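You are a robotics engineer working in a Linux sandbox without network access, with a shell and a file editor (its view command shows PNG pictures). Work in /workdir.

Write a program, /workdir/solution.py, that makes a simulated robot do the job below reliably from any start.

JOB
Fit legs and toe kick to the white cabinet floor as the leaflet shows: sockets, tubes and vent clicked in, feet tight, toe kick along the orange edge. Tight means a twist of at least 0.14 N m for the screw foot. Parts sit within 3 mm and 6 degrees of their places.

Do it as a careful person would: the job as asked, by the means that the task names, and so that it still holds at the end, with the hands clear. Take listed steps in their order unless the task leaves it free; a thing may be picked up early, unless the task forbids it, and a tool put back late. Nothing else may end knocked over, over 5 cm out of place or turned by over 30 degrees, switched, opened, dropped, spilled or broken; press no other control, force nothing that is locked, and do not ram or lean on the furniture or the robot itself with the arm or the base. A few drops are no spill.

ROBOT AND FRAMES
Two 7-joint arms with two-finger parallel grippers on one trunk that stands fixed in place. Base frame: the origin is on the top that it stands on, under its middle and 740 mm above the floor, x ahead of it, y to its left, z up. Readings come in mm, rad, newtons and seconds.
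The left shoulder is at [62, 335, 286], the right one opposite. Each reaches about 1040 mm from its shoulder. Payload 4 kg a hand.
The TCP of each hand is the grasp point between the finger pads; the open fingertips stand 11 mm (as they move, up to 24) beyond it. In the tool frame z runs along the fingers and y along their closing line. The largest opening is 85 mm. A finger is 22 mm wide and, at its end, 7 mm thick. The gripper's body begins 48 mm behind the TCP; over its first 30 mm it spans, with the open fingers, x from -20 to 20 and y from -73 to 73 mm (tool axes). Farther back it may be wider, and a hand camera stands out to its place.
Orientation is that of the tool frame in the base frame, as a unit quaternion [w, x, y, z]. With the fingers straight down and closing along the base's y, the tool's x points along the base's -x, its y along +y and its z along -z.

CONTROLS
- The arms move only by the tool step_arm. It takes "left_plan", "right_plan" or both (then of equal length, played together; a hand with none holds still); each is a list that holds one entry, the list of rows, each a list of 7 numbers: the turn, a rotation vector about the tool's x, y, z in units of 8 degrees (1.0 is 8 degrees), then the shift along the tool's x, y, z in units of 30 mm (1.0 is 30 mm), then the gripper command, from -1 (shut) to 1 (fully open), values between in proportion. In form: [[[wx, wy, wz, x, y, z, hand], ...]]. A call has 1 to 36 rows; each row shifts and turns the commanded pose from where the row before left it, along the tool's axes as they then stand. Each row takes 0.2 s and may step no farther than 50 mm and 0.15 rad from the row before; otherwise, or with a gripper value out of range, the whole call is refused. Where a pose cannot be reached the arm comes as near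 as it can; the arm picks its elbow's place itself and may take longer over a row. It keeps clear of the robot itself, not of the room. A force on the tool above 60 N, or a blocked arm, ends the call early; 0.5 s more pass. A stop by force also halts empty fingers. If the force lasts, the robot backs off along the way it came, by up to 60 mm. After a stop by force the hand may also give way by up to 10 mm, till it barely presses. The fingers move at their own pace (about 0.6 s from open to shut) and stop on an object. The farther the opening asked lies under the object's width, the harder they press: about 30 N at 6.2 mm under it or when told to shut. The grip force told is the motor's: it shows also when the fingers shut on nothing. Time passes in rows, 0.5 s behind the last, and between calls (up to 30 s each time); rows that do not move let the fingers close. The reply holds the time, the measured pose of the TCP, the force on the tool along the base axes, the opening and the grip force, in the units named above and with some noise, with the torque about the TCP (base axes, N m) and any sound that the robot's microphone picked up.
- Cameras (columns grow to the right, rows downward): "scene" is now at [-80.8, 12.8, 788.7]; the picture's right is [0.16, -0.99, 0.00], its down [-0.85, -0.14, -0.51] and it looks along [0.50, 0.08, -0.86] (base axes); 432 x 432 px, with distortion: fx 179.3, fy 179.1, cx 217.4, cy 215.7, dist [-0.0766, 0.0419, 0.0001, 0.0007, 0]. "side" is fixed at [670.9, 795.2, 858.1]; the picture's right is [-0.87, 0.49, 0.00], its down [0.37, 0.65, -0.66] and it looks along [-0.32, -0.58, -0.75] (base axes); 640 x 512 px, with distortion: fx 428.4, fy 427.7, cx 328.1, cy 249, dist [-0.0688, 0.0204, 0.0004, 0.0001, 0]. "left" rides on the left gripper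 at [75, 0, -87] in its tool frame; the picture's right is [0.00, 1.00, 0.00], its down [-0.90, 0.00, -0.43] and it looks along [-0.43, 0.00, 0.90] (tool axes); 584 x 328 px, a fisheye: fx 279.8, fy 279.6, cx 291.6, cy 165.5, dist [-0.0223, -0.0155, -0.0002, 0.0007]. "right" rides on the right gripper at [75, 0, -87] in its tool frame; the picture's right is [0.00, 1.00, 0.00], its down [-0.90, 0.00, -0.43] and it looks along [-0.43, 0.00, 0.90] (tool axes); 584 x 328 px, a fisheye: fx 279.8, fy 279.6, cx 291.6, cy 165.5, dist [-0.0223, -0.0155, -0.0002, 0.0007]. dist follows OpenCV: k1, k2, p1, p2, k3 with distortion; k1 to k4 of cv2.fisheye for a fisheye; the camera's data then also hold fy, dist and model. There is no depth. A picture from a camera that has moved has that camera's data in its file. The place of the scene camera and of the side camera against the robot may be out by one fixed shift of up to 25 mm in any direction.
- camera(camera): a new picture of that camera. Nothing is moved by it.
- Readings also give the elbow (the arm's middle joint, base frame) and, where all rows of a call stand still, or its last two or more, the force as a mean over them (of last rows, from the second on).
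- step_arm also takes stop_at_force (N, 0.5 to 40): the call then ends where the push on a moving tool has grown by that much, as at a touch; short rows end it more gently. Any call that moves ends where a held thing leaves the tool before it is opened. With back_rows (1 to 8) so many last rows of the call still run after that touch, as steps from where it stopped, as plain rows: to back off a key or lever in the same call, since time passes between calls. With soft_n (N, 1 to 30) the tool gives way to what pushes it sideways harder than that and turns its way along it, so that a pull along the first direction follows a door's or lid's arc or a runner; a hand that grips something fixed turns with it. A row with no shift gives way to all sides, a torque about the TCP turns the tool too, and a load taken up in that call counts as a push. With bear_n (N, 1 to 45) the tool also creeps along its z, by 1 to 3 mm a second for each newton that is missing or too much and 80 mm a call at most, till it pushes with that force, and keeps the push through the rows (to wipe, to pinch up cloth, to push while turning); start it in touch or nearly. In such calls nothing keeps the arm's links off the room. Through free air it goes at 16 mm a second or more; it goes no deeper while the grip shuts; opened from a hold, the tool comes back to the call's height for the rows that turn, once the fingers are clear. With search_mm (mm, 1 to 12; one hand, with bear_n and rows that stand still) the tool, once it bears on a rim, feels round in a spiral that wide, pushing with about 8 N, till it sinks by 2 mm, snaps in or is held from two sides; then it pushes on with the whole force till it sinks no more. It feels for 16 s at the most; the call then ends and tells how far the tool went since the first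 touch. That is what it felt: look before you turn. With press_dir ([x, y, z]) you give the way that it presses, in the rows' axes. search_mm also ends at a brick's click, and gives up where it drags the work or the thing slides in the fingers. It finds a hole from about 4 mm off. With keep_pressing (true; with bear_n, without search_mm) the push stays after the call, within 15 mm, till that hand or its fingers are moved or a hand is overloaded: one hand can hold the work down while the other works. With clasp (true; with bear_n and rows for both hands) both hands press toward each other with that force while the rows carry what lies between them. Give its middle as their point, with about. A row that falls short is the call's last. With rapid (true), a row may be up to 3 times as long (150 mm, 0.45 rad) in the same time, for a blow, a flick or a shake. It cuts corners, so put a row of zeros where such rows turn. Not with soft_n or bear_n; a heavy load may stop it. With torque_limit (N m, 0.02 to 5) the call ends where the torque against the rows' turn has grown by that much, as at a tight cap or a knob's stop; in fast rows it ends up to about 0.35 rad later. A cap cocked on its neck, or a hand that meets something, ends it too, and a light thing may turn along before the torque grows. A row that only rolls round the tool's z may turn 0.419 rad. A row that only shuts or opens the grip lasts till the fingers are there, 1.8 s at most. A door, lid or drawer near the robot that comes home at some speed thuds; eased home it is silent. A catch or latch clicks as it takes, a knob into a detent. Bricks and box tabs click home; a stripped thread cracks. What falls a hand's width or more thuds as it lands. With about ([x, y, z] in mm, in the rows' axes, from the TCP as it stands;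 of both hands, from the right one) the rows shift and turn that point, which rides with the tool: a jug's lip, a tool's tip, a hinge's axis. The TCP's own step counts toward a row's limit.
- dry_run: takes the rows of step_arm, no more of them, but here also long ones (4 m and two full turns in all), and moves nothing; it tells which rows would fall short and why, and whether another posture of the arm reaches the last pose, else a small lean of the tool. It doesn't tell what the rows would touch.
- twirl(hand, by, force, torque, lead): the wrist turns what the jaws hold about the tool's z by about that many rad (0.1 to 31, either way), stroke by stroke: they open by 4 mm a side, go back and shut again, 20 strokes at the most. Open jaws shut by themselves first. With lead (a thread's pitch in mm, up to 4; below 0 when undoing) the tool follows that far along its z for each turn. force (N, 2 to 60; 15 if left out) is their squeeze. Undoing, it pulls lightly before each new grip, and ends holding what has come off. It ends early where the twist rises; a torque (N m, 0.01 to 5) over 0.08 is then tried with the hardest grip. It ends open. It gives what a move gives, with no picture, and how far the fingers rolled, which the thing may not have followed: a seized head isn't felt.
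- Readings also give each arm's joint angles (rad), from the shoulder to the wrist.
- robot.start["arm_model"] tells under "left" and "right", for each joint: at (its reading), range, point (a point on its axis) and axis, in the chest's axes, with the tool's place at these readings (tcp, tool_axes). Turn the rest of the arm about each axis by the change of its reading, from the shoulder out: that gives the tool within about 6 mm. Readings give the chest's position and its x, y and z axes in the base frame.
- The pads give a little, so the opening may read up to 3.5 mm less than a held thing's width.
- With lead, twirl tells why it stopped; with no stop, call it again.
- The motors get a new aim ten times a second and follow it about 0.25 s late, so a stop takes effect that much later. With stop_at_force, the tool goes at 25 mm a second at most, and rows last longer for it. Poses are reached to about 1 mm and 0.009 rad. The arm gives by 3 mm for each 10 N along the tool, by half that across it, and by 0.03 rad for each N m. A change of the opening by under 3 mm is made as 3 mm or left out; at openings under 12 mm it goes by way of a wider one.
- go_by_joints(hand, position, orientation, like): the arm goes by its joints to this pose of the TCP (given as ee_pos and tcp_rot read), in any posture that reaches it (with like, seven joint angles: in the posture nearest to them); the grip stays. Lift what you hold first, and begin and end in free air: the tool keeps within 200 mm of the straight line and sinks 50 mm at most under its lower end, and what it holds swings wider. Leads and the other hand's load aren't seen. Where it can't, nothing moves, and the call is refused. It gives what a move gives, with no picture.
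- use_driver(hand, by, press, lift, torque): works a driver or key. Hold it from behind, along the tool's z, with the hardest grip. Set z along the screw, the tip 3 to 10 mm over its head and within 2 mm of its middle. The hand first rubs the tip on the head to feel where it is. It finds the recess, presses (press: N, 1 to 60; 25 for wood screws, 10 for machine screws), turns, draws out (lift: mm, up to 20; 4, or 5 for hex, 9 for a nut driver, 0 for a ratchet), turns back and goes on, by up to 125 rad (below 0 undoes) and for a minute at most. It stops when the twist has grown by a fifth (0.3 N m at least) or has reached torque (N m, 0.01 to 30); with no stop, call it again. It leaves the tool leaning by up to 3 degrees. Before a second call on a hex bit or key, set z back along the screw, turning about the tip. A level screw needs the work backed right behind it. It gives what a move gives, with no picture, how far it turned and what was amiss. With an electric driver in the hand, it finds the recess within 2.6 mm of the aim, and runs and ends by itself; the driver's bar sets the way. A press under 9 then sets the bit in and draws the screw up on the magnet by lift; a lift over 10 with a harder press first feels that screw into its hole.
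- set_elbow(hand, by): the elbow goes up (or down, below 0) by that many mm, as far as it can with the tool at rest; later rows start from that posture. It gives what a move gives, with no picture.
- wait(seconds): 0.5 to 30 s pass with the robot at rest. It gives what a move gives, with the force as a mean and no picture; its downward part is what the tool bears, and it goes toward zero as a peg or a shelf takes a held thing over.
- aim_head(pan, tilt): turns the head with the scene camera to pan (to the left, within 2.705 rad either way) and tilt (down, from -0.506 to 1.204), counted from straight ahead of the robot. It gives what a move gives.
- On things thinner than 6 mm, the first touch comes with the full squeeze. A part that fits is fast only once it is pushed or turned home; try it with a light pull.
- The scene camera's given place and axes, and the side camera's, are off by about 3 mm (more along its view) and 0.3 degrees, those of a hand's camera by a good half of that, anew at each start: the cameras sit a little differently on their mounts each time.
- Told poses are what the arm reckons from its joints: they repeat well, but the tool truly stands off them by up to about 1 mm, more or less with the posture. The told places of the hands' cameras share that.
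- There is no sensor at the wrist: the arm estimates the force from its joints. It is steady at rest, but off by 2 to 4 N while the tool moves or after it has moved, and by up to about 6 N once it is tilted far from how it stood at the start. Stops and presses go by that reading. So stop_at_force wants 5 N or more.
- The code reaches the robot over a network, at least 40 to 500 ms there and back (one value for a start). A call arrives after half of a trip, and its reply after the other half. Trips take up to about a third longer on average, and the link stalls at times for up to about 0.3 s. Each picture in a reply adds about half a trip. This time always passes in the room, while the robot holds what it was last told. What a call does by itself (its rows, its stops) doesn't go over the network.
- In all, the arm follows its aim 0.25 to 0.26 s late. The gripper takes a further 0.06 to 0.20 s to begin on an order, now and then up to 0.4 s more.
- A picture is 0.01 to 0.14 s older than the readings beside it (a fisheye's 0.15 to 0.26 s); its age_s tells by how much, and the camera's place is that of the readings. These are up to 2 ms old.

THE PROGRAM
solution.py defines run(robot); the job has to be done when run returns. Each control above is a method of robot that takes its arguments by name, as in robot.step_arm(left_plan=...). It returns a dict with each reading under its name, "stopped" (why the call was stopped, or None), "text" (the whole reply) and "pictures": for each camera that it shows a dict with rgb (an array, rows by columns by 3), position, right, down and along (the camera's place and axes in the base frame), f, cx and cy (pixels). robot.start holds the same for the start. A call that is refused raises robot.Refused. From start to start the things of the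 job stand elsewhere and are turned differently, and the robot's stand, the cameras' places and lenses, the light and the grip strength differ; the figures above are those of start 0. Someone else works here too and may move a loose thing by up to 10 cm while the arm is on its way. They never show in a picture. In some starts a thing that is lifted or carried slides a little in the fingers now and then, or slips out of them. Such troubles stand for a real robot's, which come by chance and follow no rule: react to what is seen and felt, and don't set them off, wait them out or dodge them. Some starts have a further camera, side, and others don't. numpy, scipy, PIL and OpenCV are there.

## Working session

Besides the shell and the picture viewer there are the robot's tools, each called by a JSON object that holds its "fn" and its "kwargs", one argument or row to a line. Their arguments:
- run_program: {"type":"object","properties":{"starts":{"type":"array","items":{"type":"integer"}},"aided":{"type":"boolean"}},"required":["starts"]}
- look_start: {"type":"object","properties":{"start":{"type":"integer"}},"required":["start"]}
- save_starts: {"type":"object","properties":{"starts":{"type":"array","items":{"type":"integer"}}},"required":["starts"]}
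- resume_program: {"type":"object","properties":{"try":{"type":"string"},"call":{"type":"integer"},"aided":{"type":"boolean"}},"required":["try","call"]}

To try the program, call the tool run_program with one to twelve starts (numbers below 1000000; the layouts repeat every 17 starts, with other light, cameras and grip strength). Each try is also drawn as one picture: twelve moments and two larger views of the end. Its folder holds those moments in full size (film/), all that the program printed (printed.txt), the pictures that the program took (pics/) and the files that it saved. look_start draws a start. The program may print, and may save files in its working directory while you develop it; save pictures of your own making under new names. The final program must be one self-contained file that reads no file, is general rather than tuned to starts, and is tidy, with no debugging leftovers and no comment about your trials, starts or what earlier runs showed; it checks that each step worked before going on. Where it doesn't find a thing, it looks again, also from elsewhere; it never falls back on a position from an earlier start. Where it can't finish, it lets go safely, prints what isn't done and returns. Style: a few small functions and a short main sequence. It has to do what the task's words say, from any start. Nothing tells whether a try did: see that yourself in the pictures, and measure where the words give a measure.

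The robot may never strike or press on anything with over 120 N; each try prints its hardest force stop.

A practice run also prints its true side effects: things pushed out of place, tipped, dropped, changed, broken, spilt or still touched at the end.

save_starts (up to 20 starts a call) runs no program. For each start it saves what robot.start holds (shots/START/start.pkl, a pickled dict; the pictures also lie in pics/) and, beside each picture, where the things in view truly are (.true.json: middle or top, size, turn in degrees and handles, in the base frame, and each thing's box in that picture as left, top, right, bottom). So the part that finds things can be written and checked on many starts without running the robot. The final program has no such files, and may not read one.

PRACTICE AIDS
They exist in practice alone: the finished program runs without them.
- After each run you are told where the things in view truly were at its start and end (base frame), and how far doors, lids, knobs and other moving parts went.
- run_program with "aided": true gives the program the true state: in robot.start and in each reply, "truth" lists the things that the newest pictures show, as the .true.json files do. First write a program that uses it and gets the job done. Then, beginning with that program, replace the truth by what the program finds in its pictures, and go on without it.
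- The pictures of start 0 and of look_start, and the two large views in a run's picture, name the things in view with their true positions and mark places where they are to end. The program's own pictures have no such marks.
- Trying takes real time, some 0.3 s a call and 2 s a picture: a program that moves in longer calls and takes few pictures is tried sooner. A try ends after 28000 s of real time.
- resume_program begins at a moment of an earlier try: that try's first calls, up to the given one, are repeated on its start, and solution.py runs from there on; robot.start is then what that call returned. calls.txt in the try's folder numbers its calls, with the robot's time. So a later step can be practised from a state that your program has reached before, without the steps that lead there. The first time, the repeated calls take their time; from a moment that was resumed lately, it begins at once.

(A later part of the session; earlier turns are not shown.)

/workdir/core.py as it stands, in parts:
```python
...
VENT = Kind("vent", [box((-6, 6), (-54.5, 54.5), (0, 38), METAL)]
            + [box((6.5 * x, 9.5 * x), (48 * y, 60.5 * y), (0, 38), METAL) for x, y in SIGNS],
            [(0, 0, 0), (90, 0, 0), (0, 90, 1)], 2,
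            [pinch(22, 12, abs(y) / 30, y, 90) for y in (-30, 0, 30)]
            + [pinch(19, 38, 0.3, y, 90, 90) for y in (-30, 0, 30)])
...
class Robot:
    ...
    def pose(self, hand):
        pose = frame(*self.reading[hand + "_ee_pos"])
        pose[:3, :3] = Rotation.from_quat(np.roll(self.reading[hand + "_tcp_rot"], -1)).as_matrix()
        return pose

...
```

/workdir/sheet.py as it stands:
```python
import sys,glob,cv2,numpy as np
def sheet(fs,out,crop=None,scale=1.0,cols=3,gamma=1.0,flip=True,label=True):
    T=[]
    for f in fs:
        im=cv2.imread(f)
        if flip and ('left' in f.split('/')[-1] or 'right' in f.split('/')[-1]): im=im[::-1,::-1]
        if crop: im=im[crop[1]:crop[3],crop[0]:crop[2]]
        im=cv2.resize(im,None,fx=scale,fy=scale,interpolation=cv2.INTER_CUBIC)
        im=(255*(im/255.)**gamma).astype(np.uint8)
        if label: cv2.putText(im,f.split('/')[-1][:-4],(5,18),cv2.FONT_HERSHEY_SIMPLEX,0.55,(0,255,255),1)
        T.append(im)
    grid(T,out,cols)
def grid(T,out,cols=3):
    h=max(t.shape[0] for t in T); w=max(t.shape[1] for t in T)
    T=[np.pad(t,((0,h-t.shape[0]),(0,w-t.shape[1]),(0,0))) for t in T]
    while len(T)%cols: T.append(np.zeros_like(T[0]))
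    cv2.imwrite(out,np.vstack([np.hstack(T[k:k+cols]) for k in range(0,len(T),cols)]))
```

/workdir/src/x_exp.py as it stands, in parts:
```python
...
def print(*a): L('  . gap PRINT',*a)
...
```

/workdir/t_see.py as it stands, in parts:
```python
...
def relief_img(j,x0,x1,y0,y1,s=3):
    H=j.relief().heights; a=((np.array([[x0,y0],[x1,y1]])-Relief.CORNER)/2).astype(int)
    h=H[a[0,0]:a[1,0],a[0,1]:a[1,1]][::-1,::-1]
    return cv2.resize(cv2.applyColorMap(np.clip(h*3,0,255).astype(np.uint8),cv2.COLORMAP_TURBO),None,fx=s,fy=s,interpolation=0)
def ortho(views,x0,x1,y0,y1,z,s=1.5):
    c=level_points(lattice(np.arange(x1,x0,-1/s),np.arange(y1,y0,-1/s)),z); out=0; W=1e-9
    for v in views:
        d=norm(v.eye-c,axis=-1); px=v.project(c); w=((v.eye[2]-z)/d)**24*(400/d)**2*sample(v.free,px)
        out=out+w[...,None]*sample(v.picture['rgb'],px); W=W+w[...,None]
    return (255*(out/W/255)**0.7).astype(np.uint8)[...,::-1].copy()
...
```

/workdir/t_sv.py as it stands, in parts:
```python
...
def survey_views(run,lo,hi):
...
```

```bash
cd /workdir; cat src/x_log.py src/x_exp.py t_ch.py t_held.py; cat sm.sh lg.sh; cat t_see.py
```

```text
# ---- DEV LOGGING
import pickle,time,sys,zlib,base64,traceback
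_F=open('log.txt','w'); _N=[0]; _J=[None]; _TR={}
def L(*a): _F.write(" ".join(map(str,a))+"\n"); _F.flush()
def V(a,n=1): return '('+','.join('%.*f'%(n,x) for x in a)+')'
def PD(T): return V(T[:3,3])+V(np.degrees(turn_of(T)))
_KN={'cabinet floor':PANEL,'leg socket':SOCKET,'toe kick clip':CLIP,'leg tube':TUBE,'screw foot':FOOT,'toe kick board':BOARD,'air vent':VENT}
_call=Robot.call
def _c(s,control,**a):
    _N[0]+=1; t=time.time()
    try: r=getattr(s.controls,control)(**a)
    except s.controls.Refused as e: L(_N[0],control,'REFUSED',e,V(a.get('like',[]),2)); raise
    s.reading={**s.reading,**r}; s.clicks+=any(w in str(r.get('heard')) for w in('snap','click'))
    h=a.get('hand') or a.get('camera') or ('left' if 'left_plan' in a else 'right' if 'right_plan' in a else _J[0].hand); R=s.reading
    ex={k:v for k,v in r.items() if not k.startswith(('left_','right_','chest','head','stopped_','stopped ')) and k not in('text','pictures','time_s','truth') and v is not None and 'joints allow' not in k}
    for k in [k for k in ex if k.startswith('stopp') and k!='stopped']: ex.pop(k)
    if 'stopped' in ex: ex['stopped']=ex['stopped'].replace('the force on the tool changed by as much as was asked','F').split('; the commanded')[0].replace('stopped in ','').replace(' hand)',')')
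    o={k:v for k,v in a.items() if k not in('left_plan','right_plan','hand','camera','position','orientation','like','seconds','press_dir')}
    if control=='camera':
        _TR['t']=r.get('truth') or []; _TR['n']=_N[0]; L(_N[0],'cam',h)
        _TR.setdefault('cams',{})[_N[0]]={k:v for k,v in R.items() if k not in('pictures','text','arm_model')}
    elif control!='wait' or ex: L(_N[0],'%.0f'%R['time_s'],control[:4],h[0],V(R[h+'_ee_pos']),'F'+V(R[h+'_ft_force'],0),'w%.1f'%R[h+'_width']+(' dq'+V(R[h+'_joint angles']-np.array(a['like']),1) if 'like' in a and abs(R[h+'_joint angles']-np.array(a['like'])).max()>0.15 else ''),' '.join('%s=%s'%(k[:4],v) for k,v in o.items()),' '.join('%s:%s'%(k[:5],v) for k,v in ex.items())[:330])
    return r['stopped']
Robot.call=_c
def truth_near(kind,p):
    c=[(norm(np.array(t['centre'])-p),t) for t in _TR.get('t',[]) if _KN.get(t['name']) is kind]
    if not c: return ''
    d,t=min(c,key=lambda x:x[0]); return ' T%s y%s t%s'%(V(p-t['centre']),t['yaw'],t['tilt']) if d<40 else ''
def desc(t): return '%s%s yaw%.1f up%.2f'%(t.kind.name,V(t.middle),np.degrees(np.arctan2(t.pose[1,0],t.pose[0,0])),t.pose[2,2])+truth_near(t.kind,t.middle)
def wrap(o,n,f):
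    g=getattr(o,n) if not isinstance(o,dict) else o[n]
    def w(*a,**k):
        t=time.time(); r=g(*a,**k); m=f(r,*a,**k)
        if m: L('  .',n,m,'[%.0fs]'%(time.time()-t) if time.time()-t>3 else '')
        return r
    setattr(o,n,w) if not isinstance(o,dict) else o.__setitem__(n,w)
G=globals()
wrap(G,'fit_held',lambda r,v,k,tool,hold,sp:'d%s %s'%(PD(inv(r)@hold),desc(Thing(k,tool@inv(r)))))
wrap(G,'chamfer_is_down',lambda r,*a:str(r))
wrap(G,'peg_turn',lambda r,*a:'%.1f'%r)
wrap(G,'fit_resting',lambda r,vs,t,*a:sys._getframe(2).f_code.co_name not in('find','seek_panel') and '%.2f d%s %s'%(r[1],V((r[0]-t.pose)[:3,3]),desc(Thing(PANEL if t.kind.name==PANEL.name else t.kind,r[0]))))
wrap(G,'calibrate',lambda r,vs,p:'%d %s L%s R%s'%(len(vs),PD(r[0]),PD(r[1]['left']),PD(r[1]['right'])))
wrap(Search,'find',lambda r,s,k,*a:k.name+' '+' '.join('%.2f(%d,%d,%d)'%(m,*t.middle[:2],round(10*t.pose[2,2])) for m,t in r[:7]))
wrap(Workplace,'take_stock',lambda r,s,v:'; '.join('%s%s'%(t.kind.name[:4],V(t.middle,0)) for t in s.loose))
wrap(Fitter,'choose',lambda r,s,k:'%.1f %s %s fit=%s w%.0f toolz%s hold%s'%(r.cost,r.hand,desc(r.thing),r.may_fit,r.width,V((r.thing.pose@r.hold)[:3,2],2),V(r.hold[:3,3],0)))
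wrap(Fitter,'destination',lambda r,s:'%s final=%s q%s'%(desc(Thing(s.grasp.thing.kind,r[0])),r[2],V(r[1])))
_ti=Trouble.__init__
def _t(s,*a): _ti(s,*a); L('  !! TROUBLE',*a)
Trouble.__init__=_t
_KS=[PANEL,SOCKET,CLIP,TUBE,FOOT,BOARD,VENT]
def snapshot(j):
    th=lambda t:(_KS.index(t.kind),t.pose,t.sure)
    S={k:v for k,v in vars(j).items() if k not in('robot','loose','fitted','grasp','fixed','doubted','examined')}
    S.update(loose=[th(t) for t in j.loose],fitted=[(_KS.index(k),p) for k,p in j.fitted],grasp=j.grasp and tuple(j.grasp._replace(thing=th(j.grasp.thing))),opening=dict(j.robot.opening),start={k:v for k,v in _TR['start'].items() if k!='pictures'},n=_N[0])
    open('state_%d.pk'%_N[0],'wb').write(zlib.compress(pickle.dumps(S))); L('  . state',_N[0])
def restore(robot,blob):
    S=pickle.loads(zlib.decompress(base64.b64decode(blob))); now=robot.start
    class C:
        start=S.pop('start')
    j=Fitter(C); j.robot.controls=robot; j.robot.reading={**C.start,**now}; j.robot.opening=S.pop('opening'); _N[0]=S.pop('n'); _TR['start']=C.start
    th=lambda t:Thing(_KS[t[0]],*t[1:])
    vars(j).update(S); j.loose=[th(t) for t in j.loose]; j.fitted=[(_KS[k],p) for k,p in j.fitted]
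    if j.grasp: j.grasp=Grasp(*j.grasp); j.grasp=j.grasp._replace(thing=th(j.grasp.thing))
    _J[0]=j; return j
_fi=Fitter.__init__
def _f(s,c): _fi(s,c); _J[0]=s; _TR['start']=c.start
Fitter.__init__=_f
for _n in ('pick','put'):
    def _mk(g):
        def w(s,*a,**k): snapshot(s); return g(s,*a,**k)
        return w
    setattr(Fitter,_n,_mk(getattr(Fitter,_n)))
def finish(): pickle.dump(_TR.get('cams'),open('cams.pk','wb'))

def _after(name):
    g=getattr(Fitter,name)
    def w(s,pose,depth):
        c=s.robot.clicks; L('  . hover',desc(Thing(s.grasp.thing.kind,s.held_pose())))
        if s.grasp.thing.kind in (BOARD,VENT): s.robot.move(s.hand,shifted(pose@s.grasp.hold,z=depth+6),5,stop_at_force=10); s.look(s.hand); L('  . low',desc(Thing(s.grasp.thing.kind,s.held_pose())))
        try: return g(s,pose,depth)
        finally:
            if s.grasp: L('  . gap',name,V(s.held_pose()[:3,3]-pose[:3,3]),'clicks',s.robot.clicks-c)
    setattr(Fitter,name,w)
for _n in ('snap_in','slip_on','screw_in'): _after(_n)
def rel():
    T=_TR.get('t',[]); P=[t for t in T if t['name']=='cabinet floor']
    if not P: return ''
    P=P[0]; F=frame(*P['centre'][:2],0,P['yaw']+90); out=[]
    if F[:3,0]@_J[0].panel[:3,0]<0: F=F@frame(yaw=180)
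    for t in T:
        if _KN.get(t['name'],VENT if 'vent' in t['name'] else None) in (CLIP,BOARD,VENT):
            out.append('%s%s y%.0f t%s'%(t['name'][-5:],V(apply(inv(F),np.array([t['centre']]))[0]),(t['yaw']-P['yaw']+90)%180-90,t['tilt']))
    return ' '.join(out)
_lg=Fitter.let_go
def _lg2(s,w):
    _lg(s,w); s.look(s.hand)
    if s.fitted: t=s.fitted_things()[-1]; L('  . gap after',desc(t))
Fitter.let_go=_lg2
wrap(Fitter,'measure_board',lambda r,s:'gap measured %s %s'%(V(dict(s.fitted)[BOARD][:3,3]),rel()))
def print(*a): L('  . gap PRINT',*a)
_run=run
def run(robot):
    if BLOB:
        j=restore(robot,BLOB); j.raise_hands=lambda:0; sv=j.survey
        def once(): j.survey=sv
        j.survey=once; G['Fitter']=lambda r:j
    try: _run(robot); snapshot(_J[0])
    except Exception: L('Error',traceback.format_exc()[-600:])
    finish()
from t_sv import *
def cases():
    out=[]
    for f in sorted(glob.glob('runs/02[1-9]*/log.txt')):
        L=open(f).read().split('\n'); run=f.split('/')[1]
        for i,l in enumerate(L):
            if 'fit_held' in l and ' vent(' in l:
                n0=max(int(x.split()[0]) for x in L[i-4:i] if re.match(r'\d+ cam',x))
                v,j=held_view(run,n0); g=v.after and v.after.grasp
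                ns=[n0]+[int(x.split()[0]) for x in L[i:i+30] if re.match(r'\d+ cam',x)][:1]
                for n in ns if g else []:
                    v,j=held_view(run,n); del v.after
                    if j.robot.width(v.hand)>g.width-3 and j.robot.width(v.hand)<g.width+3: out.append((run,n,v.close_up(),v.tool@inv(g.hold),g.width))
    return out
if len(sys.argv)>1: pickle.dump(cases(),open('v/ch.pk','wb'))
C=pickle.load(open('v/ch.pk','rb'))
CORE=Kind('vent',[VENT.solids[0]]+[s._replace(low=s.low+[0,0,3.2],high=s.high-[0,0,3.2]) for s in VENT.solids[1:]],[])
LINES=[((8.2,60.5,0.3),(7.1,60.5,2.2),1),((6.5,60.5,0.3),(6.5,60.5,2.2),-1),((8.3,55,0),(8.3,60,0),1),((6.5,55,3.2),(6.5,60,3.2),1),((6.5,55,0),(6.5,60,0),-1)]
def ev(view,pose,dbg):
    values,sh,_=fit([view],VENT,lambda _,v:pose@frame(0,0,19)@frame(*v)@frame(0,0,-19),(0.5,4,1,0.7,0.7,0.7)); pose=pose@frame(0,0,19)@frame(*values)@frame(0,0,-19); print(values.round(1),"%.2f"%sh,end=" ")
    eye=apply(inv(pose),view.eye[None])[0]; total=0; offs=np.arange(-4,4.1,0.5)
    for (a,b,sign),side,up in product(LINES,(-1,1),(1,-1)):
        P=(np.linspace(a,b,6)-[0,0,19])*[side,np.sign(eye[1]),up]+[0,0,19]
        px=view.project(apply(pose,P))
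        shown=(CORE.cast(eye,unit(P-eye))[0]>norm(P-eye,axis=1)-1)&(sample(view.free,px[None])[0]>0.99)
        if not shown.all(): continue
        way=px[-1]-px[0]; prof=np.log(sample(view.level,px[:,None]+offs[:,None]*unit(way)[::-1]*[1,-1]).mean(0)+0.15)
        g=abs(prof[2:]-prof[:-2]); peak=max((g[3:-3]-(g[:-6]+g[6:])/2)[2:-2].max(),0)
        s=peak/(peak+0.03); total+=up*sign*(s-0.35)*min(norm(way)/8,1); dbg.append((px,sign,s))
    return total
ims=[]
for run,n,v,pose,w in C:
    eye=apply(inv(pose),v.eye[None])[0]; s=np.sign(eye[1]); dbg=[]; e=ev(v,pose,dbg)
    c=v.project(apply(pose,np.array([[0,57*s,19.]])))[0]
    o=overlay(v,[(VENT,pose)],half=70,scale=1.6,centre=c,dots=False,mask=False,gamma=0.85)
    for px,sg,s in dbg:
        for p in px[[0,-1]]: cv2.circle(o,tuple(((p-c+70)*1.6*16).astype(int).tolist()),10,(0,0,255) if sg>0 else (255,0,0),-1,cv2.LINE_AA,4)
    ims.append(label(o,'%s %d %.1f'%(run[2:].replace('start',''),n,e))); print(run[2:].replace('start',''),n,int(w),'%.1f'%e)
while len(ims)%6: ims.append(0*ims[0])
cv2.imwrite('v/a.png',np.vstack([np.hstack(ims[i:i+6]) for i in range(0,len(ims),6)]))
from t_sv import *
import multiprocessing as mp
def one(run):
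    cv2.setNumThreads(1); L=open(f'runs/{run}/log.txt').read().split('\n'); out=[]
    for i,l in enumerate(L):
        if 'fit_held' in l and 'fit_held' not in L[i-1] and 'step' in L[i-2] and ' T(' in l:
            n=int(L[i-1].split()[0]); v,j=held_view(run,n); g=v.after and v.after.grasp
            if not g: continue
            v=v.close_up(); k=g.thing.kind
            m=re.search(r'\)\s(?:toe )?\w+\(([^)]*)\).* T\(([^)]*)\) y\S+ t(\d+)',l); tr=np.array(eval(m[1]))-eval(m[2])
            res=[]
            for sp in ((0.5,0.5,0.2,0.2,2 if k is CLIP else .01),(2,2,5,6,2 if k is CLIP else .01)):
                pl=lambda _,x: shifted(v.tool,*x[:3])@frame(z=18)@frame(pitch=x[3])@frame(z=-18)@inv(g.hold)@frame(yaw=x[4])
                x,sh,_=fit([v],k,pl,sp); res.append((sh,x,Thing(k,pl(0,x)).middle-tr))
            out.append((run,n,k.name,res,int(m[3])))
    return out
if __name__=='__main__':
    with mp.Pool(2) as P: R=sum(P.map(one,[f.split('/')[1] for f in sorted(glob.glob('runs/022*/cams.pk'))]),[])
    for k in set(r[2] for r in R):
        A=[r for r in R if r[2]==k]; d=np.array([r[3][1][0]-r[3][0][0] for r in A]); print(k,len(A),'share',np.percentile([r[3][0][0] for r in A],[0,10,50]),'gain',np.percentile(d,[50,90,100]))
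    for run,n,k,res,t in R:
        if res[1][0]>res[0][0]+0.1 or norm(res[0][2])>3: print(run[4:],n,k,'%.2f %.2f'%(res[0][0],res[1][0]),res[1][1].round(1),res[0][2].round(1),res[1][2].round(1),t)
#!/bin/bash
# sm.sh RUN : troubles and seatings
for d in /workdir/runs/$1*; do echo "== ${d##*/}"; awk '{ if ($1 ~ /^[0-9]+$/) n=$1 } /gap (snap|slip|screw)/{ if ($0 !~ /clicks 0/ || $3!="snap_in") {printf "%s%s ", substr($3,1,2), $4; next} } /TROUBLE|Error|chamfer|measured|PRINT (Not|All)/{ s=$0; sub(/^ *(\. gap|\.|!! TROUBLE)/,"",s); if (s!=last) printf "\n%d:%s\n", n, substr(s,1,190); last=s } /sear=/{printf "[srch %d] ", n}' $d/log.txt | grep -v '^$'; echo; done
#!/bin/bash
# lg.sh run from to : compact log
awk -v a=$2 -v b=$3 '{ if ($1 ~ /^[0-9]+$/) n=$1; if (n>=a && n<=b) print }' /workdir/runs/$1*/log.txt | grep -v " cam \| state " | cut -c1-${4:-200}
from dev import *
import zlib
def state(run,n):
    S=pickle.loads(zlib.decompress(open(glob.glob(f'runs/{run}*/state_{n}.pk')[0],'rb').read())); return S
def view(run,n,S=None,width=85):
    f=[f for f in glob.glob(f'runs/{run}*/pics/{n:03d}_*.png') if 'left' in f or 'right' in f][0]
    v=loadview(f,width)
    if S: v.pose=v.pose@S['corrections'][v.hand]; v.lay_panel(S['panel'])
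    return v
KS=[PANEL,SOCKET,CLIP,TUBE,FOOT,BOARD,VENT]
def job(run,n):
    S=state(run,n)
    class C: start=S.pop('start')
    j=Fitter(C); j.robot.opening=S.pop('opening'); S.pop('n'); th=lambda t:Thing(KS[t[0]],*t[1:])
    vars(j).update(S); j.loose=[th(t) for t in j.loose]; j.fitted=[(KS[k],p) for k,p in j.fitted]
    if j.grasp: j.grasp=Grasp(*j.grasp); j.grasp=j.grasp._replace(thing=th(j.grasp.thing))
    return j
def relief_img(j,x0,x1,y0,y1,s=3):
    H=j.relief().heights; a=((np.array([[x0,y0],[x1,y1]])-Relief.CORNER)/2).astype(int)
    h=H[a[0,0]:a[1,0],a[0,1]:a[1,1]][::-1,::-1]
    return cv2.resize(cv2.applyColorMap(np.clip(h*3,0,255).astype(np.uint8),cv2.COLORMAP_TURBO),None,fx=s,fy=s,interpolation=0)
def ortho(views,x0,x1,y0,y1,z,s=1.5):
    c=level_points(lattice(np.arange(x1,x0,-1/s),np.arange(y1,y0,-1/s)),z); out=0; W=1e-9
    for v in views:
        d=norm(v.eye-c,axis=-1); px=v.project(c); w=((v.eye[2]-z)/d)**24*(400/d)**2*sample(v.free,px)
        out=out+w[...,None]*sample(v.picture['rgb'],px); W=W+w[...,None]
    return (255*(out/W/255)**0.7).astype(np.uint8)[...,::-1].copy()
def held_view(run,n):
    """view for log call n, with the robot's readings, and the job state before it"""
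    cams=pickle.load(open(glob.glob(f'runs/{run}*/cams.pk')[0],'rb')); R=cams[n]
    ns=sorted(int(f.split('_')[-1][:-3]) for f in glob.glob(f'runs/{run}*/state_*.pk'))
    j=job(run,max(k for k in ns if k<n)); j.robot.reading={**j.robot.reading,**R}
    fs=sorted(glob.glob(f'runs/{run}*/pics/*_left.json')+glob.glob(f'runs/{run}*/pics/*_right.json'))
    fs=[f for f in fs if '/000_' not in f and 'true' not in f]
    f=sorted(fs,key=lambda f:int(f.split('/')[-1].split('_')[0]))[sorted(cams).index(n)-len(cams)]
    c=json.load(open(f)); c['rgb']=cv2.imread(f[:-4]+'png')[...,::-1].copy(); h='left' if 'left' in f else 'right'
    v=View(c,h,robot_clouds(j.robot),j.panel); v.pose=v.pose@j.corrections[h]; v.tool=j.robot.pose(h)
    later=[k for k in ns if k>=n]; v.after=job(run,later[0]) if later else None
    return v,j
```

```bash
cd /workdir; grep -n "vent" runs/022_start25/log.txt | head -20 | cut -c1-200; ./lg.sh 022_start25 520 560 170 | head -70
```

```text
35:  . find vent 1.01(473,6,0) 0.84(401,-433,0) 0.69(151,-669,10) 0.63(-60,-501,10) 0.59(-60,-568,10) 0.55(260,-370,0) [6s]
36:  . take_stock tube(171,-487,16); tube(79,-438,16); tube(262,-382,16); foot(275,-510,22); foot(388,-555,22); tube(149,-313,16); sock(160,-101,18); sock(288,170,18); foot(368,-344,22); toe (516,-367
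235:  . find vent 0.94(471,3,0) 0.83(401,-436,0) 0.62(-61,-516,10) 0.62(-63,170,10) 0.59(-61,-569,10) 0.53(255,-386,0) 0.42(382,-551,0) [3s]
236:  . take_stock tube(171,-490,16); tube(79,-440,16); foot(275,-513,22); tube(262,-385,16); foot(388,-557,22); tube(148,-317,16); foot(368,-347,22); foot(572,-249,22); toe (516,-369,52); clip(527,29
611:  . choose 7.8 left vent(471.7,3.8,9.5) yaw0.1 up0.00 fit=False w38 toolz(-0.00,0.26,-0.97) hold(-18,-5,19) 
619:  . fit_resting 0.88 d(0.7,-1.3,0.0) vent(472.3,2.4,9.5) yaw-0.1 up0.00 
622:  . choose 7.2 left vent(472.3,2.4,9.5) yaw-0.1 up0.00 fit=False w38 toolz(0.00,0.26,-0.97) hold(-18,-5,19) 
627:  . fit_resting 0.84 d(0.1,0.1,0.0) vent(472.4,2.6,9.5) yaw-0.0 up0.00 
632:  . fit_held d(0.4,-0.1,-0.1)(0.0,-0.1,0.0) vent(472.0,2.4,78.7) yaw51.1 up0.00 
634:  . destination vent(380.0,256.0,60.5) yaw-135.0 up0.00 final=False q(-0.3,1.1,-0.0,1.4,-0.5,1.9,2.8) 
645:  . choose 2.3 right vent(380.0,256.0,60.5) yaw-135.0 up0.00 fit=True w12 toolz(-0.61,0.61,-0.50) hold(0,-10,39) 
652:  . fit_resting 0.59 d(-0.7,-0.5,-0.0) vent(379.3,255.4,60.5) yaw-135.2 up0.00 
657:  . fit_held d(-0.3,-1.2,-0.2)(-0.0,0.1,-0.0) vent(377.6,253.8,130.5) yaw-135.3 up-0.00 
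659:  . destination vent(221.4,-75.2,90.7) yaw179.6 up1.00 final=True q(1.2,0.5,-0.0,1.7,0.2,1.4,0.3) 
666:  . hover vent(221.8,-75.2,160.9) yaw179.5 up1.00
669:  . low vent(220.5,-74.0,134.0) yaw179.6 up1.00
678:  !! TROUBLE the vent did not click
680:  . gap PRINT Trying again: the vent did not click.
683:  . destination vent(319.5,-75.0,37.0) yaw90.0 up1.00 final=False q(0.5,0.7,0.0,1.6,-0.3,1.3,-0.4) 
694:  . choose 0.1 right vent(319.5,-75.0,37.0) yaw90.0 up1.00 fit=True w12 toolz(-0.00,0.00,-1.00) hold(0,0,37) 
520 1506 step r (180.5,-604.3,339.7) F(-0,1,1) w22.3  
521 1513 go_b r (546.8,-299.0,303.1) F(-2,1,-2) w22.3  
522 1520 go_b r (393.9,242.1,250.3) F(-2,2,1) w22.3  
523 1521 go_b r (394.6,241.9,139.9) F(-1,1,-0) w22.3  
  . fit_resting 0.59 d(-0.7,-0.5,-0.0) vent(379.3,255.4,60.5) yaw-135.2 up0.00 
526 1526 step r (393.1,241.0,70.6) F(-1,2,-1) w22.3 stop=12 
527 1527 step r (393.2,240.9,70.9) F(-1,3,0) w12.0  
528 1530 step r (392.3,240.5,141.2) F(-2,0,-0) w12.0  
  . fit_held d(-0.3,-1.2,-0.2)(-0.0,0.1,-0.0) vent(377.6,253.8,130.5) yaw-135.3 up-0.00 
  . destination vent(221.4,-75.2,90.7) yaw179.6 up1.00 final=True q(1.2,0.5,-0.0,1.7,0.2,1.4,0.3) 
531 1533 go_b r (391.3,240.5,251.1) F(-0,1,-2) w12.0  
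532 1540 go_b r (222.8,-64.8,230.2) F(0,-1,1) w12.0  
533 1542 go_b r (223.0,-64.8,180.4) F(-1,-2,1) w12.0  
  . fit_resting 0.68 d(-0.8,1.3,-0.0) cabinet floor(319.5,-75.0,9.0) yaw-0.5 up1.00 T(-0.5,2.0,0.0) y-91.0 t0 
  . fit_resting 0.68 d(-0.8,1.3,-0.0) cabinet floor(319.5,-74.9,9.0) yaw-0.5 up1.00 T(-0.5,2.1,0.0) y-91.0 t0 
  . hover vent(221.8,-75.2,160.9) yaw179.5 up1.00
536 1547 step r (221.8,-63.8,153.6) F(1,-1,1) w12.0 stop=10 
  . low vent(220.5,-74.0,134.0) yaw179.6 up1.00
539 1549 step r (221.8,-63.3,151.7) F(-1,-3,2) w12.0 stop=9 
540 1554 step r (221.8,-62.4,111.0) F(-2,-1,6) w12.0 stop=9 
541 1556 step r (222.0,-62.0,110.9) F(-2,-3,22) w12.0 bear=22 
542 1558 step r (222.2,-61.8,110.8) F(-3,-2,32) w12.0 bear=32 
543 1560 step r (222.2,-61.7,110.9) F(-0,-2,3) w18.0  
544 1561 step r (222.2,-61.7,110.9) F(-0,-1,3) w12.0  
545 1563 step r (222.2,-61.4,110.7) F(-1,-3,24) w12.0 bear=22 
546 1566 step r (222.2,-60.9,108.4) F(-2,-3,34) w12.0 bear=36 
  !! TROUBLE the vent did not click
  . gap snap_in (0.4,2.2,-2.1) clicks 0
  . gap PRINT Trying again: the vent did not click.
547 1570 step r (221.9,-62.7,176.8) F(1,-2,-0) w12.0  
  . destination vent(319.5,-75.0,37.0) yaw90.0 up1.00 final=False q(0.5,0.7,0.0,1.6,-0.3,1.3,-0.4) 
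548 1575 go_b r (330.7,-76.1,177.0) F(-1,-0,2) w12.0  
549 1576 go_b r (330.3,-75.9,126.3) F(-1,0,1) w12.0  
552 1580 step r (330.0,-76.1,71.8) F(-0,1,0) w12.0 stop=8 
553 1582 step r (330.8,-76.1,56.2) F(-0,0,1) w12.0 stop=6 
554 1584 step r (330.5,-76.1,56.1) F(-0,0,2) w22.1  
555 1586 step r (330.1,-76.5,127.2) F(-0,0,2) w22.1  
  . gap after toe kick(220.6,-73.8,65.7) yaw-0.5 up1.00 T(-1.4,-0.8,-0.3) y-91.0 t0
  . choose 0.1 right vent(319.5,-75.0,37.0) yaw90.0 up1.00 fit=True w12 toolz(-0.00,0.00,-1.00) hold(0,0,37) 
558 1588 step r (330.0,-76.5,126.8) F(-0,0,2) w22.1  
559 1591 go_b r (320.1,-74.9,125.4) F(-1,-0,-1) w22.1  
```

```bash
cd /workdir; cat dev.py t_sv.py; python3 t_ch.py
```

```text
import os,json,glob,re,sys,pickle,numpy as np,cv2
src=''.join(open(f).read() for f in sorted(glob.glob('/workdir/src/[a-h]_*.py')))
open('/workdir/core.py','w').write(src)
from core import *
np.set_printoptions(precision=2,suppress=True,linewidth=170)
CAM=np.eye(4); CAM[:3,:3]=np.array([[0,1,0],[-0.9034,0,-0.4288],[-0.4288,0,0.9034]]).T; CAM[:3,3]=75,0,-87
def loadview(f,width=85):
    c=json.load(open(f[:-4]+'.json')); c['rgb']=cv2.imread(f)[...,::-1].copy()
    v=View(c,'left' if 'left' in f else 'right',[]); v.tool=v.pose@inv(CAM); v.name=f
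    v.hidden=[apply(v.tool,c) for c in finger_clouds(width)]+[s.skin(20) for s in MAST]+[Round(50,0,0,345,ROBOT,60,y).skin(30) for y in (-330,330)]
    return v
def overlay(v,items,half=None,scale=4,gamma=0.7,mask=True,centre=None,dots=True):
    im=(255*(v.picture['rgb'][...,::-1]/255.)**gamma).astype(np.uint8)
    k,p=items[0]; uv=v.project(apply(p,k.points)); c=(uv.min(0)+uv.max(0))/2 if centre is None else np.array(centre)
    if half is None: half=int(np.ptp(uv,axis=0).max()/2+12); scale=200/half
    M=np.array([[scale,0,scale*(half-c[0])],[0,scale,scale*(half-c[1])]],float); n=int(2*half*scale)
    o=cv2.warpAffine(im,M,(n,n),flags=cv2.INTER_CUBIC)
    if mask:
        m=cv2.warpAffine(v.free,M,(n,n)); cs,_=cv2.findContours((m>0.5).astype(np.uint8),cv2.RETR_LIST,cv2.CHAIN_APPROX_NONE); cv2.drawContours(o,cs,-1,(255,128,0),1)
    for k,p in items if dots else []:
        pts=outline(v,k,p)[0]
        for u in v.project(apply(p,pts))@M[:,:2].T+M[:,2]: cv2.circle(o,(int(round(u[0]*16)),int(round(u[1]*16))),20,(0,0,255),-1,cv2.LINE_AA,4)
    return o
def label(o,t): cv2.putText(o,t,(3,14),cv2.FONT_HERSHEY_SIMPLEX,0.45,(0,255,255),1); return o
from sheet import grid
KN={'cabinet floor':PANEL,'leg socket':SOCKET,'toe kick clip':CLIP,'leg tube':TUBE,'screw foot':FOOT,'toe kick board':BOARD}
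def truething(t):
    k=KN.get(t['name'],VENT); x,y,z=t['centre']; yaw=t['yaw']; z0=t['foot_top_z'][0]; h=t['foot_top_z'][1]-z0
    if k is TUBE: r=k.rests[1 if h<40 else 0]
    elif k is VENT: r=k.rests[1 if h<30 else 0]
    else: r=k.rests[0]
    return Thing(k,frame(x,y,z0,yaw+{PANEL:90,BOARD:90,VENT:90,CLIP:-90}.get(k,0))@r)
def truths(i):
    from truth import things
    return [truething(t) for t in things(i)]
from t_see import *
def survey_views(run,lo,hi):
    cams=pickle.load(open(glob.glob(f'runs/{run}*/cams.pk')[0],'rb'))
    ns=sorted(int(f.split('_')[-1][:-3]) for f in glob.glob(f'runs/{run}*/state_*.pk'))
    j=job(run,max([k for k in ns if k<lo] or [ns[0]]))
    fs=sorted(glob.glob(f'runs/{run}*/pics/*_left.json')+glob.glob(f'runs/{run}*/pics/*_right.json'))
    fs=sorted([f for f in fs if '/000_' not in f and 'true' not in f],key=lambda f:int(f.split('/')[-1].split('_')[0]))
    out=[]
    for n in sorted(cams):
        if lo<=n<=hi:
            j.robot.reading={**j.robot.reading,**cams[n]}; f=fs[sorted(cams).index(n)-len(cams)]
            c=json.load(open(f)); c['rgb']=cv2.imread(f[:-4]+'png')[...,::-1].copy(); h='left' if 'left' in f else 'right'
            v=View(c,h,robot_clouds(j.robot),j.panel); v.name=f; v.n=n; v.tool=j.robot.pose(h)
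            if lo>ns[0]: v.pose=v.pose@j.corrections[h]
            out.append(v)
    return out,j
if __name__=='__main__':
    ims=[]
    for r in ('022_start23','022_start27'):
        vs,j=survey_views(r,0,42); print(len(vs))
        a=ortho(vs[:12],300,700,-450,150,44,1.0); s=Search(vs[:12],j.panel,(300,-450),(700,150))
        b=cv2.resize((255*s.layer(48)[::-1,::-1]).clip(0,255).astype(np.uint8),a.shape[1::-1])
        ims.append(np.hstack([a,b]))
    cv2.imwrite('v/a.png',np.vstack(ims))
[ 0.3  0.1 -0.  -0.2 -0.4  0.4] 0.72 1_2 485 12 -0.2
[-0.3  0.6 -0.3  0.  -0.1  0.3] 0.87 1_2 488 12 -0.5
[ 0.1  0.1 -1.1 -0.1 -0.   0.7] 0.86 1_2 503 12 0.5
[ 0.1 -0.  -0.8 -0.   0.2  0.3] 0.79 1_2 506 12 0.5
[-0.1 -0.5  0.3 -0.2  0.2 -0.5] 0.76 2_17 489 38 -0.5
[ 0.2 -0.3 -0.1 -0.3 -0.   0.1] 0.79 2_17 502 38 1.5
[ 0.2  0.8  0.1  0.2  0.3 -0.1] 0.60 2_17 520 12 0.5
[0.3 0.7 0.2 0.2 0.3 0.3] 0.74 2_17 524 12 1.1
[ 0.1 -0.1 -0.1 -0.1 -0.2 -0.4] 0.82 2_21 522 38 1.3
[ 0.2  1.2  0.1 -0.  -0.4 -0.3] 0.73 2_21 527 38 0.7
[0.6 1.5 0.1 0.2 0.2 0.2] 0.75 2_21 543 38 1.1
[ 1.  -1.6 -0.  -0.2  0.3  0.2] 0.82 2_21 549 38 0.6
[ 0.1 -0.5  0.1 -0.1 -0.1 -0.1] 0.76 2_21 567 12 1.0
[-0.  -0.5  0.3 -0.2  0.2  0.2] 0.62 2_21 573 12 2.0
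[ 0.4  0.9  0.   0.1  0.  -0.2] 0.74 2_22 499 38 1.3
[ 1.4  1.1  0.1  0.1 -0.2 -0.1] 0.82 2_22 505 38 2.7
[ 0.1 -0.1  0.3  0.1  0.1  0.5] 0.75 2_22 532 12 -0.9
[ 0.5 -0.3  1.  -1.4 -0.2 -0.4] 0.73 2_22 538 12 1.7
[-0.1 -0.3 -0.4 -0.1 -0.  -0.1] 0.84 2_22 554 12 1.5
[-1.4  0.9 -0.6 -0.  -0.1 -0.1] 0.68 2_22 558 12 1.3
[ 0.3  0.2  0.1  0.2  0.3 -0.1] 0.81 2_25 508 38 -0.5
[ 1.   0.6  1.  -0.2  0.3 -0.1] 0.84 2_25 512 38 -1.4
[-0.1  0.2 -0.2  0.1  0.1 -0.1] 0.80 2_25 530 12 -1.6
[-0.6  0.5 -0.1  0.3 -0.1 -0. ] 0.63 2_25 535 12 -1.5
[-0.1 -2.8 -0.6  0.3  0.1  0.2] 0.79 2_25 566 12 -1.3
[ 0.3 -2.4 -0.5  0.2  0.1  0.1] 0.69 2_25 570 12 -1.4
[ 0.   2.7 -0.4  0.3  0.5  0. ] 0.54 2_25 601 12 -1.4
[ 0.  -5.6 -0.2  0.3  0.1 -0. ] 0.84 2_25 604 12 -1.2
[-0.6 -1.3 -1.  -0.2  1.4  0. ] 0.50 2_25 636 12 -0.1
[-0.5  2.  -1.2  0.1  1.4 -0.1] 0.44 2_25 639 12 0.3
[ 0.   0.1 -0.2 -0.1 -0.   0.2] 0.82 2_29 440 12 0.3
[ 0.1 -0.2 -0.2 -0.   0.3  0.1] 0.69 2_29 444 12 0.4
[ 0.   0.  -0.3 -0.  -0.  -0.1] 0.85 2_32 467 12 0.2
[ 0.1  0.1 -0.5  0.1 -0.   0. ] 0.80 2_32 470 12 0.5
[-0.1 -0.1 -0.5 -0.1  0.1  0. ] 0.76 2_33 557 12 0.3
[-0.3 -0.2 -0.4  0.   0.3  0.1] 0.73 2_33 561 12 0.7
```

```bash
cd /workdir; cat > t1.py <<'E'
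from t_sv import *
ims=[]
for r in ('022_start28','022_start31'):
    vs,j=survey_views(r,0,42)
    v=[t for t in j.loose if t.kind is VENT][0]; x,y,_=v.middle; print(v.middle,v.pose[:3,:3])
    a=ortho(vs[:12],x-110,x+110,y-130,y+130,10,2.0)
    b=cv2.resize(relief_img(j,x-110,x+110,y-130,y+130),a.shape[1::-1],interpolation=0)
    ims.append(np.hstack([a,b]))
cv2.imwrite('v/a.png',np.vstack(ims))
E
python3 t1.py; grep -h "vent" runs/022_start28/printed.txt runs/022_start31/printed.txt | head
```

```text
[493.31 234.3    9.5 ] [[ 0.   -0.13  0.99]
 [ 0.    0.99  0.13]
 [-1.    0.    0.  ]]
[467.96 221.46   9.5 ] [[ 0.   -0.15  0.99]
 [ 0.    0.99  0.15]
 [-1.    0.    0.  ]]
```

View /workdir/v/a.png

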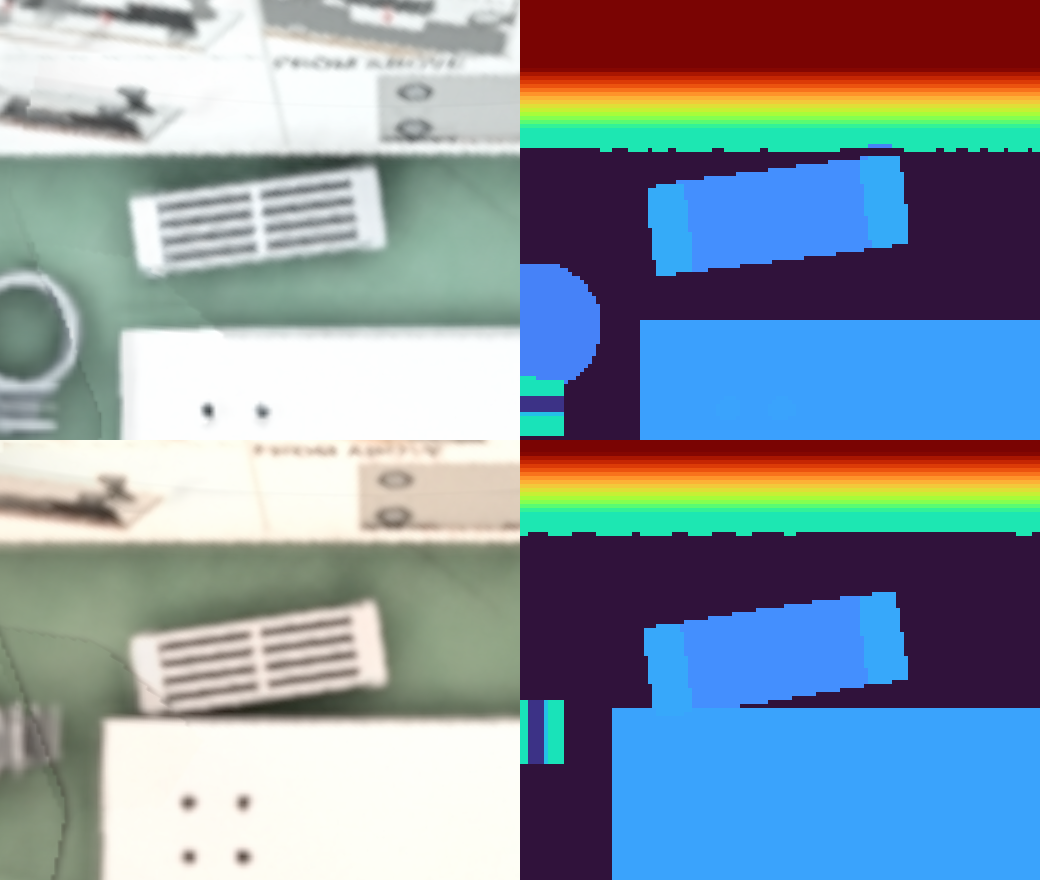

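```bash
cd /workdir; grep -n "clip" runs/022_start30/log.txt | cut -c1-210 | sed -n 3,40p; grep -h "gap after clip" runs/022*/log.txt | cut -c1-120
```

```text
240:  . choose 0.8 left clip(418.9,418.9,14.0) yaw172.6 up1.00 T(4.9,2.9,0.0) y-97.0 t0 fit=True w58 toolz(-0.00,-0.00,-1.00) hold(-0,0,19) 
247:  . fit_resting 0.82 d(-3.8,-1.8,0.0) clip(415.0,417.0,14.0) yaw172.9 up1.00 T(1.0,1.0,0.0) y-97.0 t0 
252:  . fit_held d(-0.1,-0.0,-0.3)(0.0,-0.3,-0.4) clip(414.4,417.1,83.0) yaw173.1 up1.00 T(1.4,1.1,0.0) y-97.0 t0 
254:  . destination clip(211.7,47.2,32.0) yaw179.0 up1.00 final=True q(1.0,0.4,0.0,2.2,-0.0,0.6,1.3) 
260:  . hover clip(211.3,47.4,101.9) yaw179.0 up1.00 T(-0.7,1.4,-0.1) y-82.0 t1
267:  . gap after clip(209.4,47.9,32.0) yaw178.9 up1.00 T(0.4,1.9,-0.0) y-82.0 t0
269:  . choose 1.7 left clip(475.2,555.6,14.0) yaw-178.6 up1.00 T(5.2,2.6,0.0) y-88.0 t0 fit=True w58 toolz(-0.34,-0.36,-0.87) hold(-5,-5,22) 
276:  . fit_resting 0.82 d(-4.1,-1.4,0.0) clip(471.1,554.2,14.0) yaw-178.3 up1.00 T(1.1,1.2,0.0) y-88.0 t0 
281:  . fit_held d(-0.7,0.2,0.0)(0.5,-0.2,0.9) clip(470.6,552.9,83.1) yaw-179.2 up1.00 T(0.6,0.9,0.1) y-88.0 t0 
283:  . destination clip(214.3,297.8,32.0) yaw178.9 up1.00 final=True q(-0.2,0.4,0.1,2.3,-0.3,0.9,-0.2) 
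289:  . hover clip(214.3,297.6,102.2) yaw178.9 up1.00 T(1.3,0.6,0.2) y-90.0 t0
296:  . gap after clip(214.9,298.1,32.0) yaw178.9 up1.00 T(-0.1,0.1,-0.0) y-90.0 t0
  . gap after clip(298.4,18.3,32.0) yaw-172.0 up1.00 T(-0.6,-0.7,-0.0) y-82.0 t0
  . gap after clip(263.6,265.6,32.0) yaw-172.0 up1.00 T(0.6,0.6,-0.0) y-82.0 t0
  . gap after clip(204.3,44.4,32.0) yaw-179.9 up1.00 T(0.3,0.4,-0.0) y-90.0 t0
  . gap after clip(203.2,294.6,32.0) yaw-179.9 up1.00 T(-0.8,-0.4,0.0) y-90.0 t0
  . gap after clip(253.1,135.0,32.0) yaw-175.4 up1.00 T(0.1,-1.0,-0.0) y-85.0 t0
  . gap after clip(273.9,-115.8,32.0) yaw-175.3 up1.00 T(-1.1,-0.8,0.0) y-85.0 t0
  . gap after clip(256.6,-105.8,32.0) yaw180.0 up1.00 T(0.6,0.2,0.0) y-90.0 t0
  . gap after clip(255.9,144.4,32.0) yaw179.9 up1.00 T(0.9,-1.6,0.0) y-90.0 t0
  . gap after clip(255.9,144.4,32.0) yaw179.9 up1.00 T(0.9,-1.6,0.0) y-90.0 t0
  . gap after clip(252.6,50.4,32.0) yaw-179.9 up1.00 T(0.6,0.4,0.0) y-90.0 t0
  . gap after clip(251.0,-200.0,32.0) yaw-179.8 up1.00 T(-1.0,1.0,-0.0) y-90.0 t0
  . gap after clip(257.4,17.6,32.0) yaw-176.1 up1.00 T(0.4,0.6,-0.0) y-86.0 t0
  . gap after clip(257.4,17.6,32.0) yaw-176.1 up1.00 T(0.4,0.6,-0.0) y-86.0 t0
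  . gap after clip(238.7,267.2,32.0) yaw-176.2 up1.00 T(0.7,1.2,-0.0) y-84.0 t0
  . gap after clip(255.7,-5.0,32.0) yaw-179.8 up1.00 T(0.7,-0.0,-0.0) y-90.0 t0
  . gap after clip(253.8,245.2,32.0) yaw-179.8 up1.00 T(-1.2,2.2,0.0) y-90.0 t0
  . gap after clip(179.9,145.6,32.0) yaw174.4 up1.00 T(0.9,-0.4,0.0) y-95.0 t0
  . gap after clip(155.7,-102.9,32.0) yaw174.5 up1.00 T(0.7,1.1,0.0) y-96.0 t0
  . gap after clip(209.4,47.9,32.0) yaw178.9 up1.00 T(0.4,1.9,-0.0) y-82.0 t0
  . gap after clip(214.9,298.1,32.0) yaw178.9 up1.00 T(-0.1,0.1,-0.0) y-90.0 t0
  . gap after clip(254.8,-6.0,32.0) yaw-179.9 up1.00 T(-0.2,0.0,0.0) y-90.0 t0
  . gap after clip(254.1,244.0,32.0) yaw-179.9 up1.00 T(-0.9,-0.0,0.0) y-90.0 t0
  . gap after clip(179.3,-162.8,32.0) yaw177.4 up1.00 T(0.3,-0.8,-0.0) y-93.0 t0
  . gap after clip(189.3,86.5,32.0) yaw177.4 up1.00 T(-0.7,-1.5,-0.0) y-93.0 t0
  . gap after clip(231.9,-81.0,32.0) yaw176.3 up1.00 T(-1.1,0.0,-0.0) y-94.0 t0
  . gap after clip(231.6,-81.0,32.0) yaw176.2 up1.00 T(-1.4,-2.0,-0.0) y-94.0 t0
  . gap after clip(230.9,-78.1,32.0) yaw176.0 up1.00 T(-2.1,0.9,-0.0) y-94.0 t0
  . gap after clip(213.7,-327.5,32.0) yaw176.1 up1.00 T(-0.3,0.5,-0.0) y-95.0 t0
```

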